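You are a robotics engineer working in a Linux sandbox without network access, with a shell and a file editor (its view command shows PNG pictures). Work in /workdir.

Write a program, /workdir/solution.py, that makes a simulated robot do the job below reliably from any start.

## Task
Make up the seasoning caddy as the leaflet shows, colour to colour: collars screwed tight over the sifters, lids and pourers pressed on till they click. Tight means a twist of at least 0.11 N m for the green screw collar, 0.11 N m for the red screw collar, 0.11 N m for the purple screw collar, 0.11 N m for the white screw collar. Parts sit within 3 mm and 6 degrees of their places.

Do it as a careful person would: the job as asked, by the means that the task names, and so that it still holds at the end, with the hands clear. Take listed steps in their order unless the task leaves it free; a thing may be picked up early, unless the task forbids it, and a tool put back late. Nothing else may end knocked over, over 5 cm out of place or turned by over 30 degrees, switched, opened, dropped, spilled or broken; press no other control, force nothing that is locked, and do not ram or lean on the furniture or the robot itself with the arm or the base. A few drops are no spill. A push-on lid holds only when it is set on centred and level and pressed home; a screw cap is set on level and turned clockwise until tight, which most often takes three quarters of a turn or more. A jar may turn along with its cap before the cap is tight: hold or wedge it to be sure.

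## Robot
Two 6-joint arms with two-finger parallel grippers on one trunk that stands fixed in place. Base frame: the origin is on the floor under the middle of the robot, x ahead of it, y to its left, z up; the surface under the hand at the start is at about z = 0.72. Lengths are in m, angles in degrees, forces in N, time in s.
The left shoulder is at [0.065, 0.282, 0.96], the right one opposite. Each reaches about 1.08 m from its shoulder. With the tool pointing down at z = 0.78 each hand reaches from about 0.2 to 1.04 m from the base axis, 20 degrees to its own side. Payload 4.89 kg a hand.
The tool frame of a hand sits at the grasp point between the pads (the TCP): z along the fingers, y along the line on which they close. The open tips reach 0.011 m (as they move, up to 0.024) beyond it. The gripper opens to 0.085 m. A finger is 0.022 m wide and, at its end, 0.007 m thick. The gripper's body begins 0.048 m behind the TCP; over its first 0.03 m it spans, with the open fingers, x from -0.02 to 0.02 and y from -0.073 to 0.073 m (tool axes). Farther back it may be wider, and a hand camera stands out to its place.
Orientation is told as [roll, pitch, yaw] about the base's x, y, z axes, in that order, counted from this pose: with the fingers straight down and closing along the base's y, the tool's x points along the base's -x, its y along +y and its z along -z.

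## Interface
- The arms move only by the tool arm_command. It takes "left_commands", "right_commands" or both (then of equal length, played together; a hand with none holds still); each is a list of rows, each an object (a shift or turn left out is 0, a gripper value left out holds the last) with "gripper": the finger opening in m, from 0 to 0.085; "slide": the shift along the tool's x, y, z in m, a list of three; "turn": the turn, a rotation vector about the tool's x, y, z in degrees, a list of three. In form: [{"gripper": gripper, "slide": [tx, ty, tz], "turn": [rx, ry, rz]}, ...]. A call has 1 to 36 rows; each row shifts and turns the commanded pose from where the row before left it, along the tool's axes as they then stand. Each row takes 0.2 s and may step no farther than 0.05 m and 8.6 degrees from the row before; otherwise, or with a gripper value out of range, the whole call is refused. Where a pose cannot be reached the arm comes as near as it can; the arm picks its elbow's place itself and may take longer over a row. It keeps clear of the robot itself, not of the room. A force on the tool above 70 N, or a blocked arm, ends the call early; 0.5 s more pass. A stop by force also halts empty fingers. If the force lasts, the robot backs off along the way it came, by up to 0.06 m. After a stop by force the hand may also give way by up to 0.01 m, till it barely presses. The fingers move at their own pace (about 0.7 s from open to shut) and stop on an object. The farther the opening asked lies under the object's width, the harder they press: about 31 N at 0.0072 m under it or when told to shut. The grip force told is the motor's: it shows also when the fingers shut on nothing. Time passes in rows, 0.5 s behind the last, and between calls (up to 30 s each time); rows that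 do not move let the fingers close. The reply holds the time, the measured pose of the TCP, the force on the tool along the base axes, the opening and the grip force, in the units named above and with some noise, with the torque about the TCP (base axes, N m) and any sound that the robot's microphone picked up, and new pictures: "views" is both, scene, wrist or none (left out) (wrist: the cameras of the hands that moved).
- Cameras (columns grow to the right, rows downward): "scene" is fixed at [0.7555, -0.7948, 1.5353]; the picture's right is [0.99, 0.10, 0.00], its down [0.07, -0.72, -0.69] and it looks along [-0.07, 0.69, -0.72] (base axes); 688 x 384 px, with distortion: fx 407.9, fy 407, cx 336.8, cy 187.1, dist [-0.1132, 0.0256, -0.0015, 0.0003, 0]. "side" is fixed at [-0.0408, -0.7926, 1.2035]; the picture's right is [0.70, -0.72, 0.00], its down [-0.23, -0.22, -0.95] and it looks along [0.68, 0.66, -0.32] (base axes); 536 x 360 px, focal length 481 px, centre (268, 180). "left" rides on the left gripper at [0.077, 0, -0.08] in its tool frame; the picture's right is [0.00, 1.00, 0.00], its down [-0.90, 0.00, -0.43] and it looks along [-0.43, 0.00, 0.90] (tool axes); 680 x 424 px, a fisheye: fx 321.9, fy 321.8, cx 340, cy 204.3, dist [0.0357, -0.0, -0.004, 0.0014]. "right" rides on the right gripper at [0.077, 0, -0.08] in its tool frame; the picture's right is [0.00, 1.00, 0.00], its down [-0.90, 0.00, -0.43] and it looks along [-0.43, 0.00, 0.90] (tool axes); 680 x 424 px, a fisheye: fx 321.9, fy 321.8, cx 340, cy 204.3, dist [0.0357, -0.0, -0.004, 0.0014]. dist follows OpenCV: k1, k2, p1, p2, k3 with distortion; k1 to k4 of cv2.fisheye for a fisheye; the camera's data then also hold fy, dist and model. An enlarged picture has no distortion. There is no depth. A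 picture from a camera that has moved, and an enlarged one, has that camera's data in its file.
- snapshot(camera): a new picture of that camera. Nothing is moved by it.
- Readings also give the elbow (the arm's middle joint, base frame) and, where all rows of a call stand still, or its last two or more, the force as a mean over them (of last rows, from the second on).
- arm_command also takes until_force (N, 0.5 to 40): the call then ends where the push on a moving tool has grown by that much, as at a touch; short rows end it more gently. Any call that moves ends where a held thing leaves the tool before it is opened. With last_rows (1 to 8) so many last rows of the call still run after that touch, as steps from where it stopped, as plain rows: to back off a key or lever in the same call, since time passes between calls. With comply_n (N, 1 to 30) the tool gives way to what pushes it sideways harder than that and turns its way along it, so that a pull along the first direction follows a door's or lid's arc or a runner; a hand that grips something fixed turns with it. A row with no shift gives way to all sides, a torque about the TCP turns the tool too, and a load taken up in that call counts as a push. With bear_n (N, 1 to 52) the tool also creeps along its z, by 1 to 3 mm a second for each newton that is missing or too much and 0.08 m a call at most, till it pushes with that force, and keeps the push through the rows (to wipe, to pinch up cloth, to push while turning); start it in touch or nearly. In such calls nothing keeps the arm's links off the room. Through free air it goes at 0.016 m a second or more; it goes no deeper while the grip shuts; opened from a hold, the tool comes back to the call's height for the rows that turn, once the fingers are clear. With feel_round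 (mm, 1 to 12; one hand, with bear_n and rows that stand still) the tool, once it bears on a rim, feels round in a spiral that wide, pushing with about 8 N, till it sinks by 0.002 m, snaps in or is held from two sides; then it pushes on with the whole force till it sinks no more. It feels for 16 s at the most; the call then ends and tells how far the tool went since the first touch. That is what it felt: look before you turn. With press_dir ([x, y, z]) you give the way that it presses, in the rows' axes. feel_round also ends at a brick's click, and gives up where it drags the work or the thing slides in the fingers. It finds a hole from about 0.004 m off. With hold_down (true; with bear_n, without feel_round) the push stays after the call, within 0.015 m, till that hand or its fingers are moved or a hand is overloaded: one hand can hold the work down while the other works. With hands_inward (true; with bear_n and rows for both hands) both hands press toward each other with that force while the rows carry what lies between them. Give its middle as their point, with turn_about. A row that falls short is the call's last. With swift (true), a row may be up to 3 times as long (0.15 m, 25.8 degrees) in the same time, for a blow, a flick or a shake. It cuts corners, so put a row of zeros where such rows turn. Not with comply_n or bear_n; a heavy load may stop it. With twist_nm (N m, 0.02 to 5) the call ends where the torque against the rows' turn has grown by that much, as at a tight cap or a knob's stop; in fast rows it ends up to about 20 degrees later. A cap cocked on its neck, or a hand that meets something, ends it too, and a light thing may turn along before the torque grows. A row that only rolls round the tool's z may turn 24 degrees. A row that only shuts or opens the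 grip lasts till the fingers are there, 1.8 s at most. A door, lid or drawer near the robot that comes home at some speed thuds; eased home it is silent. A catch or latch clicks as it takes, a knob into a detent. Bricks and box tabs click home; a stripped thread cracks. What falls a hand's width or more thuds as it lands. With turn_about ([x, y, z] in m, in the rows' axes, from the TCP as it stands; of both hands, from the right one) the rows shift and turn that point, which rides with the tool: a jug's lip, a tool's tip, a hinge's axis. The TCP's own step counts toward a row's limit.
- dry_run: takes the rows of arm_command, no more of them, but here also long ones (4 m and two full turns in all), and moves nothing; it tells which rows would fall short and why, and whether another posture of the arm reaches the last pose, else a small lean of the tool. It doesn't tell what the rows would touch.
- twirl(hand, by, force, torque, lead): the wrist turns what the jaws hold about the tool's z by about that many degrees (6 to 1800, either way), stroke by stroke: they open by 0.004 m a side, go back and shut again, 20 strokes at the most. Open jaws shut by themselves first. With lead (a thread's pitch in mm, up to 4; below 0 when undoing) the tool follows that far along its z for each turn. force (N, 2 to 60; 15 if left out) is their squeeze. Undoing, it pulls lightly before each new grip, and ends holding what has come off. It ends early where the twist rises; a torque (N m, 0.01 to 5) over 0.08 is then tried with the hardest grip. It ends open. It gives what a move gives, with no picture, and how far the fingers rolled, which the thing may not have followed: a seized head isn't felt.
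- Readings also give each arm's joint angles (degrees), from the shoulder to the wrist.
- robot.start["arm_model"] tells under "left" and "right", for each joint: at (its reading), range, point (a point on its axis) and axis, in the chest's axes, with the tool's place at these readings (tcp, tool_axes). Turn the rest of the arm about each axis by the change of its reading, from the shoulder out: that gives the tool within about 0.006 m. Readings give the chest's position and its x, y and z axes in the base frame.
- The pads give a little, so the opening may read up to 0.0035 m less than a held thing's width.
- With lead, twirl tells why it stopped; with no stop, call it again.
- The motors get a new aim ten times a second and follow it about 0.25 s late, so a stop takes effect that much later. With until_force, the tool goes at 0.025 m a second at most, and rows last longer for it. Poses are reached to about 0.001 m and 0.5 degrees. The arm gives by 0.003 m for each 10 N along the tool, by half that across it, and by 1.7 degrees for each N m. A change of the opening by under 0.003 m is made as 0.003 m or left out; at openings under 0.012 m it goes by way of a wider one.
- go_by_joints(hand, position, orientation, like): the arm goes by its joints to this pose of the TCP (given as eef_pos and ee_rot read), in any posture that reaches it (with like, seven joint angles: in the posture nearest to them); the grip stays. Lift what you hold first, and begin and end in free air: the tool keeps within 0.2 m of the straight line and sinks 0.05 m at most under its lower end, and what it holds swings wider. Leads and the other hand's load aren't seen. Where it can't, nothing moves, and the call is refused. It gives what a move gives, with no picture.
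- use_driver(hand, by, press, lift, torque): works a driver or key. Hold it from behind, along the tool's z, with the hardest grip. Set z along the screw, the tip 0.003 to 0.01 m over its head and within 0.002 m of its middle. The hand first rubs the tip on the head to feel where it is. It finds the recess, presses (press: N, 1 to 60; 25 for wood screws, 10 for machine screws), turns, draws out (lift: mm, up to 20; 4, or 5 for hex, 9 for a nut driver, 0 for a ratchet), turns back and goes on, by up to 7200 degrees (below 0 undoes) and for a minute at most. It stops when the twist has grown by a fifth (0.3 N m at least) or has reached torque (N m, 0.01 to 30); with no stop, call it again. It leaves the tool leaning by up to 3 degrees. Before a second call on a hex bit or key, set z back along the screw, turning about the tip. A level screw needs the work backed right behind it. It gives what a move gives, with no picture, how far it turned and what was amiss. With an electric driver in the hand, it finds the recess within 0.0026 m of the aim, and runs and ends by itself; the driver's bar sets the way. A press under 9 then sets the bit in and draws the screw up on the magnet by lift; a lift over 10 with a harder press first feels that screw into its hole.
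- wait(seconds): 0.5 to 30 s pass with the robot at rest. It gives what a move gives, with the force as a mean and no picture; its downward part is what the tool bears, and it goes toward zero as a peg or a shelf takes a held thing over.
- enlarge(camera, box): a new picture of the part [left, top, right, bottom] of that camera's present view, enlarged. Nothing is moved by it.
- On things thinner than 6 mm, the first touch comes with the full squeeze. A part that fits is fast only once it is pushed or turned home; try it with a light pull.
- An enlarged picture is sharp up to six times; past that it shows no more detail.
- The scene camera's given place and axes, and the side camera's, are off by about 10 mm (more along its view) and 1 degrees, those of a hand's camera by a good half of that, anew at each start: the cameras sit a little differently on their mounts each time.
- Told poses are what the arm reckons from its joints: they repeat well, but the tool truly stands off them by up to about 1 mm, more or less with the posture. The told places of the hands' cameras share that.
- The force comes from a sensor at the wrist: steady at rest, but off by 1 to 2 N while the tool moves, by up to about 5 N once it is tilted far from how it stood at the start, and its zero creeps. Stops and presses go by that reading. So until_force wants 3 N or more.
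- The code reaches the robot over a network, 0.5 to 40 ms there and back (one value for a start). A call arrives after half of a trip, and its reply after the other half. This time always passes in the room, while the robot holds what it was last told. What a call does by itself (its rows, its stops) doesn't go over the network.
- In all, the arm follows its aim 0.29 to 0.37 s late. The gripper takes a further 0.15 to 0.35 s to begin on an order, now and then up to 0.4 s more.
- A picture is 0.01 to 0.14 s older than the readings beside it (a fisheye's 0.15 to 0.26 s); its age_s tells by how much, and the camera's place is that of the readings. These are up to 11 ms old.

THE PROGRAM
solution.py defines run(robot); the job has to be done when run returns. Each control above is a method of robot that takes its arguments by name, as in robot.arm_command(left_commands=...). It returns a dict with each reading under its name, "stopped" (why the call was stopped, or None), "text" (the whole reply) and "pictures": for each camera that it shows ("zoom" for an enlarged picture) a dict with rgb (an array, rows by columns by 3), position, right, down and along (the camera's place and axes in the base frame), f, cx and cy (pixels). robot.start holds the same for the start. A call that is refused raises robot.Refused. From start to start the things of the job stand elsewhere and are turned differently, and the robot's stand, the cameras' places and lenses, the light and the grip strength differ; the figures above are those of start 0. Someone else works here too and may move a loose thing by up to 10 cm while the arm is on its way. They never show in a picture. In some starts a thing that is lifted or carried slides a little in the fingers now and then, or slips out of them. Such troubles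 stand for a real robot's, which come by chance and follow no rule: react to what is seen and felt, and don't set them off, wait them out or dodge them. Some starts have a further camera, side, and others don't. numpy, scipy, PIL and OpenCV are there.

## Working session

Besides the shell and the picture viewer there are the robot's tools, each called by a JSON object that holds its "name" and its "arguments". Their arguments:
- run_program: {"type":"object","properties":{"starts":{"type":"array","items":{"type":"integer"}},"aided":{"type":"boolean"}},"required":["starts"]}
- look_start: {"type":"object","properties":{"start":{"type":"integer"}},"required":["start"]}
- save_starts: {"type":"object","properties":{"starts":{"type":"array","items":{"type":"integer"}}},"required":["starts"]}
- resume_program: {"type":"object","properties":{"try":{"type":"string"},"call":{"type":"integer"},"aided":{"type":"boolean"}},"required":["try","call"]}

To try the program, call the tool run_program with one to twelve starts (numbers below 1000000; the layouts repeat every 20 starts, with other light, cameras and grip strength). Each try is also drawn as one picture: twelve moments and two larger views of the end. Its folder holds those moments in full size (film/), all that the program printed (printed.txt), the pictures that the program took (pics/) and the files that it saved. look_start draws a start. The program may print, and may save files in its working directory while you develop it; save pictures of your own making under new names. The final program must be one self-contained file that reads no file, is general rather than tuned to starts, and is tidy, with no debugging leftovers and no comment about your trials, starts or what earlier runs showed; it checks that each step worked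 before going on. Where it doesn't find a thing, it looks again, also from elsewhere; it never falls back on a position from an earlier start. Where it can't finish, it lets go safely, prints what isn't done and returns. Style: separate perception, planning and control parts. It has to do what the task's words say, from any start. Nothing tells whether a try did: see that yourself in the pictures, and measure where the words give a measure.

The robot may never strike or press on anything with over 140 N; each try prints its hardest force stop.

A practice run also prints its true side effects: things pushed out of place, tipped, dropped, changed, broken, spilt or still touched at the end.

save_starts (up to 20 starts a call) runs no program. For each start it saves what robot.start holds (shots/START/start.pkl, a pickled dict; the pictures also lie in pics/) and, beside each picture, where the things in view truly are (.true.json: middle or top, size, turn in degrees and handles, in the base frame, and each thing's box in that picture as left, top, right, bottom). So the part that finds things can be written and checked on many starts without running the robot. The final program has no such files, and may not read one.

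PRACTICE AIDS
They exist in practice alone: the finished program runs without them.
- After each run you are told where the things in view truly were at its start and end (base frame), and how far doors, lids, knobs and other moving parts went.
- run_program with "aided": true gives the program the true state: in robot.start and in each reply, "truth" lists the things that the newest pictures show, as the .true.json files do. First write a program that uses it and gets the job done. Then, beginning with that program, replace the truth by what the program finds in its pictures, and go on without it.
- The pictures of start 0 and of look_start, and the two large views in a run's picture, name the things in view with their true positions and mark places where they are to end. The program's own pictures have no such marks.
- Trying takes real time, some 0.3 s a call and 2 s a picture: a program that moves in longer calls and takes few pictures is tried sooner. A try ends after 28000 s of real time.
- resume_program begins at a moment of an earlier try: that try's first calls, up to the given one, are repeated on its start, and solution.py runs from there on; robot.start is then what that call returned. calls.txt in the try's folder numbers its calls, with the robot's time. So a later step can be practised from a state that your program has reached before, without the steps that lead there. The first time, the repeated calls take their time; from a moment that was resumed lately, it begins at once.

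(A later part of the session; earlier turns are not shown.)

```bash
cd /workdir; wc -l src/*.py; cat dev/hook.py dev/e19.py
```

```text
    16 src/00_head.py
   270 src/10_things.py
   239 src/20_views.py
   148 src/30_caddy.py
   376 src/40_detect.py
   465 src/50_plan.py
   206 src/60_arm.py
    69 src/65_cell.py
   225 src/70_look.py
   120 src/75_handle.py
   200 src/80_seat.py
   106 src/90_job.py
  2440 total


# ---- dev hook
import pickle, time, sys, traceback, os
LOG = []
np.set_printoptions(suppress=True, linewidth=200)
def mm(v): return (np.asarray(v) * 1000).round(1).tolist()
def deg(R): return Rotation.from_matrix(R).as_rotvec(degrees=True).round(1).tolist()
_OUT = open('trace.txt', 'w')
def tr(*a): _OUT.write(' '.join(map(str, a)) + '\n'); _OUT.flush()
_pic = Arm.picture
def _picture(self, box):
    v = _pic(self, box)
    f = sys._getframe(2)
    LOG.append(dict(tag=f.f_code.co_name, hand=self.hand, jpg=cv2.imencode('.jpg', v.rgb, [1, 96])[1], f=v.focus, c=v.centre,
                    told=(v.told.p, v.told.R), tool=(v.tool.p, v.tool.R), opening=v.opening, err=self.mount_error, t=self.readings['time_s']))
    return v
Arm.picture = _picture
_call = Arm.call
def _c(self, name, **k):
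    r = _call(self, name, **k)
    extra = [t for t in r['text'].split('\n') if not t.startswith(('left_', 'right_', 'chest', 'time_s')) and 'joints allow' not in t]
    opts = {a: b for a, b in k.items() if not a.endswith('_commands')}
    if extra or (opts and list(opts) != ['until_force']):
        tr('   ', r['time_s'], name, opts, mm(self.pose.p), 'F', r[self.hand + '_force'], 'T', r[self.hand + '_ft_torque'], 'w', r[self.hand + '_gripper_width'], [e.replace('the force on the tool changed by as much as was asked','UF').split('; the commanded pose')[0][:400] for e in extra])
    return r
Arm.call = _c
def _wrap(name, show):
    f = globals()[name]
    def g(*a, **k):
        r = f(*a, **k)
        if sys._getframe(1).f_code.co_name not in ('detect',): show(r, *a, **k)
        return r
    globals()[name] = g
def _note(kind, pose): LOG[-1].setdefault('fit', []).append((kind, pose.p, pose.R))
def _s1(r, thing, views, *a): _note(thing.kind, r.pose); tr(' pic', len(LOG) - 1, 'table', thing, mm(r.pose.p), 'd', mm(r.pose.p - thing.pose.p)[:2], deg(r.pose.R @ thing.pose.R.T)[2], 'q', round(r.score, 2))
def _s2(r, thing, view, *a, **k): _note(thing.kind, r.pose); tr(' pic', len(LOG) - 1, 'top', thing, mm(r.pose.p), 'd', mm(r.pose.p - thing.pose.p)[:2], deg(r.pose.R @ thing.pose.R.T)[2], 'q', round(r.score, 2))
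def _s3(r, thing, view): grip = thing.pose; _note(thing.kind, view.tool @ r[0]); tr(' pic', len(LOG) - 1, 'hand', thing, mm(r[0].p), 'd', mm(r[0].p - grip.p), deg(r[0].R @ grip.R.T), 'q', round(r[1], 2), 'w', view.opening)
def _s4(r, views, guess): _note('caddy', r[0]); tr(' pic', len(LOG) - 1, 'caddy', mm(r[0].p)[:2], 'd', mm(r[0].p - guess.p)[:2], deg(r[0].R @ guess.R.T)[2], 'q', round(r[1], 2))
def _s5(r, *a): tr('calibrate', mm(r[0][:3]), np.degrees(r[0][3:]).round(2), mm(r[1].p), round(np.degrees(r[1].yaw), 2), 'q', round(r[2], 2))
_wrap('fit_on_table', _s1); _wrap('fit_seated', _s2); _wrap('fit_in_hand', _s3); _wrap('fit_caddy', _s4); _wrap('exact_mount', _s5); _wrap('find_leaflet', lambda r, *a: tr('leaflet', mm(r[0].p), round(np.degrees(r[0].yaw), 1), 'q', round(r[1], 2)))
def dump(): pickle.dump(LOG, open('views.pkl', 'wb'))
def truth(job, word=''):
    r = job.worker.robot.snapshot(camera='scene')
    for t in r.get('truth', []):
        if word in t['name']: tr('  TRUE', t['name'], mm(t['centre']), t['yaw'], t['tilt'], mm(t['foot_top_z']))
def save_state(job, name):
    """For resume_program: prints the number of calls by the time."""
    S = dict(arms=[{k: v for k, v in a.__dict__.items() if k not in ('robot', 'readings')} for a in job.arms],
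             job={k: v for k, v in job.__dict__.items() if k not in ('arms', 'worker')}, worker=job.worker.hand)
    def plain(o):
        if isinstance(o, (Pose, Thing, Scene, Kinematics, Plan)): return ('@', type(o).__name__, plain(o.__dict__))
        if isinstance(o, dict): return {k: plain(v) for k, v in o.items()}
        if isinstance(o, list): return [plain(v) for v in o]
        if isinstance(o, tuple): return tuple(plain(v) for v in o)
        return o
    pickle.dump(plain(S), open(name + '.pkl', 'wb')); tr('STATE', name, job.worker.readings['time_s'])
def load_state(robot, path):
    def back(o):
        if isinstance(o, tuple) and len(o) == 3 and isinstance(o[0], str) and o[0] == '@':
            x = object.__new__(globals()[o[1]]); x.__dict__.update(back(o[2])); return x
        if isinstance(o, dict): return {k: back(v) for k, v in o.items()}
        if isinstance(o, list): return [back(v) for v in o]
        if isinstance(o, tuple): return tuple(back(v) for v in o)
        return o
    S = back(pickle.load(open(path, 'rb'))); job = object.__new__(Cell); job.__dict__.update(S['job']); job.arms = []
    readings = dict(robot.wait(seconds=0.5))
    for d in S['arms']:
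        a = object.__new__(Arm); a.__dict__.update(d); a.robot = robot; a.readings = readings; a.aim = a.pose; a.clicked = False; job.arms.append(a)
    job.__dict__.setdefault('done', set(job.scene.seated))
    job.arms.sort(key=lambda a: a.hand != S['worker'])
    return job
def _step(name):
    f = globals()[name]
    def g(cell, *a, **k):
        tr('#', cell.worker.readings['time_s'], name, *[x.hand if isinstance(x, Arm) else (mm(x.p), round(np.degrees(x.yaw)), 'lean', round(np.degrees(np.arcsin(x.R[2, 0])))) if isinstance(x, Pose) else mm(x) if isinstance(x, np.ndarray) and x.ndim == 1 else '' if isinstance(x, np.ndarray) else x for x in a])
        r = f(cell, *a, **k)
        if name in ('first_survey', 'survey_again', 'look_round'): tr('  loose', len(cell.scene.loose), [f"{t}{('','(l)','(o)')[t.attitude]} {t.middle[0]:.3f} {t.middle[1]:.3f} {t.score:.2f}" for t in cell.scene.loose])
        if name == 'press_top': tr('  proud', mm(r))
        if name == 'work_on' and a[1] in ('green', 'yellow') or name == 'first_survey': save_state(cell, 's_' + (a[0] if a else 'survey'))
        return r
    globals()[name] = g
for _n in ('work_on', 'take', 'put_down', 'recover', 'look_round', 'survey_again', 'first_survey', 'find_caddy', 'press_top', 'hover_over', 'square_up', 'withdraw'): _step(_n)
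_run = run
def run(robot):
    try: _run(robot)
    except Exception: traceback.print_exc()
    dump()
def go_on(robot, path):
    try:
        cell = load_state(robot, '/workdir/runs/' + path)
        assemble(cell)
        withdraw(cell)
    except Exception: traceback.print_exc()
    dump()
_recover = recover
def recover(cell, setback, *a):
    n = len(LOG); pic = cell.worker.robot.enlarge(camera='scene', box=[150, 40, 560, 384])['pictures']['zoom']['rgb']
    cv2.imwrite(f'rec_{n}.jpg', pic[..., ::-1]); dump()
    return _recover(cell, setback, *a)
# short job, with parts let fall at random on their way, and one sifter laid into the mouth of a gap
import random
RNG = random.Random(1); FELL = {}; NOW = [None]
PLACES[:] = [p for p in PLACES if p[0] in ('jar', 'sifter', 'cruet', 'pourer')]
ATTEMPT_TWISTS = ATTEMPT_TWISTS[:6]
_work = work_on
def work_on(cell, kind, colour):
    NOW[0] = (kind, colour); return _work(cell, kind, colour)
_send = Arm.send
def _falling(self, rows, **o):
    place = NOW[0]
    if self.held and not o and len(rows) > 3 and place and place not in FELL and place != ('sifter', 'green') and sys._getframe(2).f_code.co_name == 'follow':
        steps = [np.linalg.norm(r.get('slide', [0])) for r in rows]
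        if RNG.random() < sum(steps) / (0.3 if self.held.shape.square else 0.7):
            i = RNG.choices(range(len(rows)), steps)[0]; FELL[place] = 1
            rows = [dict(r) for r in rows[:i + 2]]; rows[max(i - 1, 0)]['gripper'] = min(self.held_width + 0.012, 0.085)
            _send(self, rows + [{}]); _send(self, [{'gripper': self.held_width - 0.009}, {}]); self.aim = self.pose
            if not self.gripping():
                tr('FALL', self.readings['time_s'], self.held, mm(self.pose.p), len(LOG))
                raise Blocked('let fall', self.pose.p)
    return _send(self, rows, **o)
Arm.send = _falling
_set_on = set_on
def set_on(cell, colour):
    arm, scene = cell.worker, cell.scene; part = arm.held
    if NOW[0] == ('sifter', 'green') and NOW[0] not in FELL:
        FELL[NOW[0]] = 1
        foot = scene.caddy.to_world((RNG.choice((-1, 1)) * RNG.choice((0.052, 0.054, 0.054, 0.111)), 0, 0.103))
        tool = cell.choose(arm, [Pose(foot, turn('z', a)) @ part.pose.inverse() for a in np.radians(np.arange(0, 360, 30))], open_hand(part))
        if tool:
            cell.travel(arm, tool); arm.set_opening(0.046); arm.set_opening(0.03)
            tr('FALL', arm.readings['time_s'], 'gap', part, mm(scene.caddy.to_local(foot)), len(LOG)); raise Blocked('let fall', arm.pose.p)
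    return _set_on(cell, colour)
_room = make_room
def make_room(cell, thing):
    tr('ROOM', thing, thing.attitude, mm(thing.middle), cell.scene.doubts(thing)); return _room(cell, thing)
_print = print
def print(*a): tr('SAID', *a)
def run(robot):
    try:
        cell = Cell(robot); first_survey(cell); RNG.seed(int(cell.scene.caddy.p[0] * 1e5)); bad = []
        while still_to_do(cell):
            try: assemble(cell)
            except Stuck as t:
                place = still_to_do(cell)[0]; bad.append(place); tr('FAILED', place, t); save_state(cell, 'f_' + '_'.join(place)); truth(cell)
                PLACES[:] = [p for p in PLACES if p != place and not (p[1] == place[1] and BASE_OF.get(p[0]) == place[0])]
                for arm in cell.arms: empty_hand(cell, arm)
                if len(bad) > 1: break
        withdraw(cell); _print(len(FELL), 'falls; failed:', bad)
    except Exception: traceback.print_exc()
    dump()
```

```bash
cd /workdir; ls -la runs/039_start12 runs/039_start12/pics | head -60; cat runs/039_start12/calls.txt | tail -30; echo; head -70 runs/039_start13/calls.txt | tail -40; cat src/70_look.py
```

```text
runs/039_start12:
total 1604
drwxr-xr-x   4 agent agent    4096 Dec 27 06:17 .
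drwxr-xr-x 205 agent agent    4096 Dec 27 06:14 ..
-rw-r--r--   1 agent agent    1038 Jan  1  1970 calls.txt
drwxr-xr-x   2 agent agent    4096 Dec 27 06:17 film
-rw-r--r--   1 agent agent 1487314 Jan  1  1970 film.png
drwxr-xr-x   2 agent agent    4096 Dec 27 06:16 pics
-rw-r--r--   1 agent agent       0 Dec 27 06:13 printed.txt
-rw-r--r--   1 agent agent  126138 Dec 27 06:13 solution.py
-rw-r--r--   1 agent agent     227 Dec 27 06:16 trace.txt

runs/039_start12/pics:
total 15556
drwxr-xr-x 2 agent agent   4096 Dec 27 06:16 .
drwxr-xr-x 4 agent agent   4096 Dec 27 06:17 ..
-rw-r--r-- 1 agent agent    267 Jan  1  1970 000_left.json
-rw-r--r-- 1 agent agent 431799 Jan  1  1970 000_left.png
-rw-r--r-- 1 agent agent    271 Jan  1  1970 000_right.json
-rw-r--r-- 1 agent agent 388566 Jan  1  1970 000_right.png
-rw-r--r-- 1 agent agent    277 Jan  1  1970 000_scene.json
-rw-r--r-- 1 agent agent 335582 Jan  1  1970 000_scene.png
-rw-r--r-- 1 agent agent    197 Jan  1  1970 000_side.json
-rw-r--r-- 1 agent agent 261452 Jan  1  1970 000_side.png
-rw-r--r-- 1 agent agent    194 Jan  1  1970 006_zoom.json
-rw-r--r-- 1 agent agent 640474 Jan  1  1970 006_zoom.png
-rw-r--r-- 1 agent agent    192 Jan  1  1970 009_zoom.json
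-rw-r--r-- 1 agent agent 649094 Jan  1  1970 009_zoom.png
-rw-r--r-- 1 agent agent    195 Jan  1  1970 011_zoom.json
-rw-r--r-- 1 agent agent 652457 Jan  1  1970 011_zoom.png
-rw-r--r-- 1 agent agent    191 Jan  1  1970 013_zoom.json
-rw-r--r-- 1 agent agent 678723 Jan  1  1970 013_zoom.png
-rw-r--r-- 1 agent agent    194 Jan  1  1970 016_zoom.json
-rw-r--r-- 1 agent agent 664048 Jan  1  1970 016_zoom.png
-rw-r--r-- 1 agent agent    195 Jan  1  1970 018_zoom.json
-rw-r--r-- 1 agent agent 644103 Jan  1  1970 018_zoom.png
-rw-r--r-- 1 agent agent    198 Jan  1  1970 022_zoom.json
-rw-r--r-- 1 agent agent 554043 Jan  1  1970 022_zoom.png
-rw-r--r-- 1 agent agent    198 Jan  1  1970 024_zoom.json
-rw-r--r-- 1 agent agent 585154 Jan  1  1970 024_zoom.png
-rw-r--r-- 1 agent agent    198 Jan  1  1970 027_zoom.json
-rw-r--r-- 1 agent agent 588164 Jan  1  1970 027_zoom.png
-rw-r--r-- 1 agent agent    198 Jan  1  1970 029_zoom.json
-rw-r--r-- 1 agent agent 602306 Jan  1  1970 029_zoom.png
-rw-r--r-- 1 agent agent    197 Jan  1  1970 031_zoom.json
-rw-r--r-- 1 agent agent 581989 Jan  1  1970 031_zoom.png
-rw-r--r-- 1 agent agent    197 Jan  1  1970 034_zoom.json
-rw-r--r-- 1 agent agent 549169 Jan  1  1970 034_zoom.png
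-rw-r--r-- 1 agent agent    194 Jan  1  1970 036_zoom.json
-rw-r--r-- 1 agent agent 548844 Jan  1  1970 036_zoom.png
-rw-r--r-- 1 agent agent    194 Jan  1  1970 038_zoom.json
-rw-r--r-- 1 agent agent 587370 Jan  1  1970 038_zoom.png
-rw-r--r-- 1 agent agent    195 Jan  1  1970 041_zoom.json
-rw-r--r-- 1 agent agent 623113 Jan  1  1970 041_zoom.png
-rw-r--r-- 1 agent agent    198 Jan  1  1970 043_zoom.json
-rw-r--r-- 1 agent agent 611011 Jan  1  1970 043_zoom.png
-rw-r--r-- 1 agent agent    199 Jan  1  1970 046_zoom.json
-rw-r--r-- 1 agent agent 604309 Jan  1  1970 046_zoom.png
-rw-r--r-- 1 agent agent    199 Jan  1  1970 048_zoom.json
-rw-r--r-- 1 agent agent 610277 Jan  1  1970 048_zoom.png
23 32.7 s arm_command
24 32.7 s enlarge
25 34.8 s arm_command
26 34.8 s enlarge
27 36.9 s arm_command
28 36.9 s enlarge
29 39.2 s arm_command
30 39.2 s enlarge
31 41.3 s arm_command
32 41.3 s enlarge
33 43.4 s arm_command
34 43.4 s enlarge
35 48.1 s arm_command
36 48.1 s enlarge
37 52.2 s arm_command
38 52.2 s enlarge
39 54.7 s arm_command
40 54.7 s enlarge
41 58.8 s arm_command
42 58.8 s enlarge
43 61.4 s arm_command
44 66.5 s arm_command
45 72.5 s arm_command
46 72.6 s enlarge
47 76.7 s arm_command
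48 76.7 s enlarge
49 79.2 s arm_command
50 79.2 s enlarge
51 83.3 s arm_command
52 83.3 s enlarge

31 41.4 s arm_command
32 41.5 s enlarge
33 43.5 s arm_command
34 43.5 s enlarge
35 48.2 s arm_command
36 48.3 s enlarge
37 52.3 s arm_command
38 52.4 s enlarge
39 54.8 s arm_command
40 54.8 s enlarge
41 58.9 s arm_command
42 59.0 s enlarge
43 61.4 s arm_command
44 66.2 s arm_command
45 72.1 s arm_command
46 72.1 s enlarge
47 76.2 s arm_command
48 76.2 s enlarge
49 78.5 s arm_command
50 78.5 s enlarge
51 82.6 s arm_command
52 82.6 s enlarge
53 106.4 s arm_command
54 112.4 s arm_command
55 113.5 s arm_command
56 114.6 s arm_command
57 121.8 s arm_command
58 124.9 s arm_command
59 125.0 s enlarge
60 126.3 s arm_command
61 129.9 s arm_command
62 133.0 s arm_command
63 133.1 s enlarge
64 134.4 s arm_command
65 138.0 s arm_command
66 141.1 s arm_command
67 141.1 s enlarge
68 142.4 s arm_command
69 146.1 s arm_command
70 149.1 s arm_command
# ======================================================================================================================
# The job: looking
# ======================================================================================================================

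SURVEY_ROWS = (0.42, 0.59, 0.76)
SURVEY_COLUMNS = {"right": (-0.5, -0.3, -0.1), "left": (0.28, 0.09)}
SURVEY_SHIFTS = ((0.03, 0.08), (-0.04, -0.07))


def tour(cell, shift):
    """Pictures of the whole table from high up; each arm takes those of its side, the worker last."""
    views = []
    for arm in cell.arms[::-1]:
        for index, y in enumerate(SURVEY_COLUMNS[arm.hand]):
            for x in SURVEY_ROWS[::(-1) ** index]:
                spot = hand_pose((x + shift[0], y + shift[1], SURVEY_HEIGHT), 0)
                if cell.scene is None or cell.scene.room_for(arm.chain, [spot], arm.body()) > 0.02:
                    cell.travel(arm, spot)
                    views.append(arm.look_below())
    return views


def caddy_views(cell, arm, caddy, swing):
    """Pictures of the whole caddy with the hand turned either way, and with it shifted to either side."""
    cell.make_way_for(arm)
    views = []
    for twist, aside in ((-swing, 0), (0, -0.11), (0, 0.11), (swing, 0)):
        yaw = arm.chain.bearing(caddy.p) + twist
        outward = caddy.p + turn("z", yaw) @ (-0.04, aside, 0) - arm.chain.base
        outward *= min(1.0, 0.78 / np.hypot(*outward[:2]))
        arm.move(hand_pose((*(arm.chain.base + outward)[:2], TABLE + 0.31), yaw))
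        views.append(arm.look(caddy_edges().placed(caddy).points))
    return views


def calibrate_from_afar(cell, arm, caddy):
    """Learns how the arm's camera sits on its mount. Returns the views used and the caddy's pose as they show it."""
    for swing in np.radians((85, 70, 100)):
        views = caddy_views(cell, arm, caddy, swing)
        error, fitted, quality = exact_mount(views, *rough_mount(views, caddy))
        if quality > 0.7:
            arm.mount_error = error
            return views, fitted
        caddy = search_caddy(views[-2:])[0]
    raise Setback(f"the {arm.hand} camera does not show the caddy clearly")


def calibrate_from_near(cell, far_views):
    """Refines the mount of the worker's camera with views of the empty caddy from as near as it will see the parts."""
    arm, scene = cell.worker, cell.scene
    for least in (0.85, 0.75, 0.65):
        views = []
        for yaw in arm.chain.bearing(scene.caddy.p) + np.radians((150, 75, 0, -75, -150)):
            spot = hand_pose(scene.caddy.p + UP * 0.1, yaw)
            if scene.room_for(arm.chain, [spot], arm.body()) > 0.015:
                cell.travel(arm, spot)
                views.append(arm.look(caddy_edges().placed(scene.caddy).points))
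        error, caddy, quality = exact_mount(far_views + views, arm.mount_error, scene.caddy)
        if quality > least:
            arm.mount_error, scene.caddy = error, caddy
            return
        find_caddy(cell)
        far_views, scene.caddy = calibrate_from_afar(cell, arm, scene.caddy)


def learn_scene(cell, views):
    """Finds the caddy in views of the whole table, calibrates both cameras on it, and finds the leaflet and parts."""
    caddy, _ = search_caddy(views)
    cell.arms.sort(key=lambda arm: np.linalg.norm(arm.chain.base - caddy.p))
    far_views, caddy = calibrate_from_afar(cell, cell.worker, caddy)
    calibrate_from_afar(cell, cell.arms[1], caddy)
    errors = {arm.hand: arm.mount_error for arm in cell.arms}
    views = [view.calibrated(errors[view.hand]) for view in views]
    leaflet, quality = find_leaflet(views, caddy)
    if quality < 0.3:
        raise Setback("the leaflet, which the arms have to keep clear of, is not to be seen")
    cell.scene = Scene(caddy, leaflet)
    cell.scene.take_in(detect(views, WORK_AREA, AS_LAID_OUT, cell.scene.ruled_out))
    cell.scene.mark_spots(*bare_table(views, WORK_AREA))
    calibrate_from_near(cell, far_views)


def first_survey(cell):
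    for shift in ((0, 0), *SURVEY_SHIFTS):
        try:
            learn_scene(cell, tour(cell, shift))
            return
        except Setback as trouble:
            print(f"Looking again: {trouble}.")
    raise Stuck("the pictures do not show where things stand")


def survey_again(cell, shift, kind):
    cell.scene.take_in(detect(tour(cell, shift), WORK_AREA, after_a_fall(kind), cell.scene.ruled_out))


def views_round(cell, point):
    """Pictures of the table round a point from a few places above it."""
    arm = min(cell.arms, key=lambda arm: max(np.hypot(*(point - arm.chain.base)[:2]), 0.75))
    body = arm.body()
    views = []
    for angle in np.radians((0, 120, 240)):
        eye = point[:2] + 0.07 * turn("z", angle)[:2, 0]
        yaw = arm.chain.bearing(eye)
        outward = turn("z", yaw)[:2, 0]
        wanted = np.hypot(*(eye - arm.chain.base[:2])) + CAMERA_IN_TOOL.p[0]
        for reach in np.clip(wanted, 0.42, 0.82) - np.arange(0, 0.25, 0.04):
            spot = hand_pose((*(arm.chain.base[:2] + reach * outward), TABLE + 0.27), yaw)
            if cell.scene.room_for(arm.chain, [spot], body) > 0.02:
                cell.travel(arm, spot)
                views.append(arm.look_below().without(arm.load()))
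                break
    return views


def look_round(cell, thing):
    """Takes anew what lies near the place where a part last was. If it was missed there before, it may be leaning."""
    scene, views = cell.scene, views_round(cell, thing.middle)
    sought = after_a_fall(thing.kind) + (propped_up(thing.kind) if scene.doubts(thing) > 1 else [])
    found = detect(views, around(thing.middle, 0.17), sought, scene.ruled_out) if views else []
    scene.take_in([other for other in found if not other.leaning or other.crowds(thing, 0.04)])


def look_in_odd_places(cell, kind, colour, point):
    """Looks round a point for a small part that leans against something or lies on top of the caddy."""
    scene, views, area = cell.scene, views_round(cell, point), around(point, 0.17)
    stable = [(kind, attitude) for attitude in SHAPES[kind].attitudes if attitude != LYING or kind == "pourer"]
    if views and not SHAPES[kind].square:
        found = detect(views, area, after_a_fall(kind) + propped_up(kind), scene.ruled_out)
        found += detect(views, area, stable, scene.off_caddy, CADDY_HEIGHT)
        scene.take_in([thing for thing in found if thing.fits(kind, colour)])


def find(cell, kind, colour):
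    """The loose part for this place. If none is known, the table is looked over, then the places where one got lost."""
    scene = cell.scene
    for shift in SURVEY_SHIFTS:
        if scene.likeliest(kind, colour) is None:
            survey_again(cell, shift, kind)
        for lost in [thing for thing in scene.lost[::-1] if thing.fits(kind, colour)][:4]:
            if scene.likeliest(kind, colour) is None:
                look_in_odd_places(cell, kind, colour, lost.middle + np.append(shift, 0) / 3)
    thing = scene.likeliest(kind, colour)
    if thing is None:
        raise Stuck(f"no {kind} for the {colour} place is to be seen")
    return thing


def find_caddy(cell):
    """Looks for the caddy in the neighbourhood of where it was."""
    scene = cell.scene
    views = views_round(cell, scene.caddy.p)
    yaws = scene.caddy.yaw + np.radians(np.arange(-60, 61, 4))
    rough, _ = match_caddy(views, around(scene.caddy.p, 0.3), yaws, 0.004)
    rough, _ = match_caddy(views, around(rough.p, 0.19), rough.yaw + np.radians(np.arange(-4, 5)), 0.002)
    hiding = [Thing(kind, colour, rough @ pose) for (kind, colour), pose in scene.seated.items()]
    caddy, quality = fit_caddy([view.without(hiding) for view in views], rough)
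    if quality > 0.6:
        scene.caddy = caddy


def track_caddy(scene, arm):
    """Takes the caddy's pose anew from where the hand is."""
    view = arm.look(caddy_edges().placed(scene.caddy).points)
    hiding = scene.seated_things() + scene.loose + arm.load()
    caddy, quality = fit_caddy([view.without(hiding)], scene.caddy)
    if quality < 0.6:
        raise CaddyMoved("the caddy is not where it was")
    scene.caddy = caddy


def confirm(scene, arm, thing):
    """Takes a loose part's pose anew from where the hand is. Returns the view."""
    view = arm.look(thing.outline())
    view = view.without(scene.in_front_of(thing, view.camera.p))
    fitted = fit_on_table(thing, [view], (0.003, 0.002, 0.0015, 0.001, 0.001),
                          ring_of_starts(0.004) + ring_of_starts(0.009))
    if fitted.score < least_fit(thing, view):
        raise Missing(thing)
    thing.pose = fitted.pose
    return view


def seen_in_hand(arm):
    """Takes anew how the held part sits in the fingers. Returns whether the picture shows that."""
    part = arm.held
    if not arm.gripping():
        raise Setback(f"the {part} is not in the fingers")
    placed, = arm.load()
    view = arm.look(placed.outline())
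    pose, quality = fit_in_hand(part, view)
    seen = quality > least_fit(placed, view)
    if seen:
        part.pose = pose
    return seen


def check_hold(arm):
    """Makes sure that the held part is seen, and that the fingertips would not reach its place before it does."""
    part = arm.held
    seen = seen_in_hand(arm)
    if not seen or part.pose.to_local(UP * fingertip(arm.opening))[2] < TIP_HEIGHTS[part.kind] - 0.0025:
        raise BadHold(f"the {part} has shifted in the fingers")


def measure_seated(scene, arm, kind, colour):
    """Takes anew where in the caddy a seated part stands, by its top. Returns whether it is seen there."""
    thing = scene.seated_thing(kind, colour)
    top = thing.pose.to_world(contour_edges(False, thing.length, thing.shape.radius).points)
    view = arm.look(top).without(arm.load())
    fitted = fit_seated(thing, view, above=-1 if kind in ("lid", "pourer") else thing.length - 0.007)
    seen = fitted.score > least_fit(thing, view) and bool(arm.held or looks_like(fitted, view) or kind != "sifter")
    if seen:
        scene.seat(kind, colour, fitted.pose)
    return seen


def jar_skew(scene, arm, colour):
    """How far a seated jar is turned from square in its pocket, by its label; None if that is not seen."""
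    jar = scene.seated_thing("jar", colour)
    hiding = [scene.seated_thing(*key) for key in scene.seated if key != ("jar", colour) and key[1] == colour]
    fitted = fit_seated(jar, arm.look(jar.outline()).without(hiding), above=CADDY_HEIGHT - POCKET_FLOOR)
    return wrap(fitted.pose.yaw - scene.caddy.yaw, np.pi / 2) if fitted.score > 0.4 else None
```

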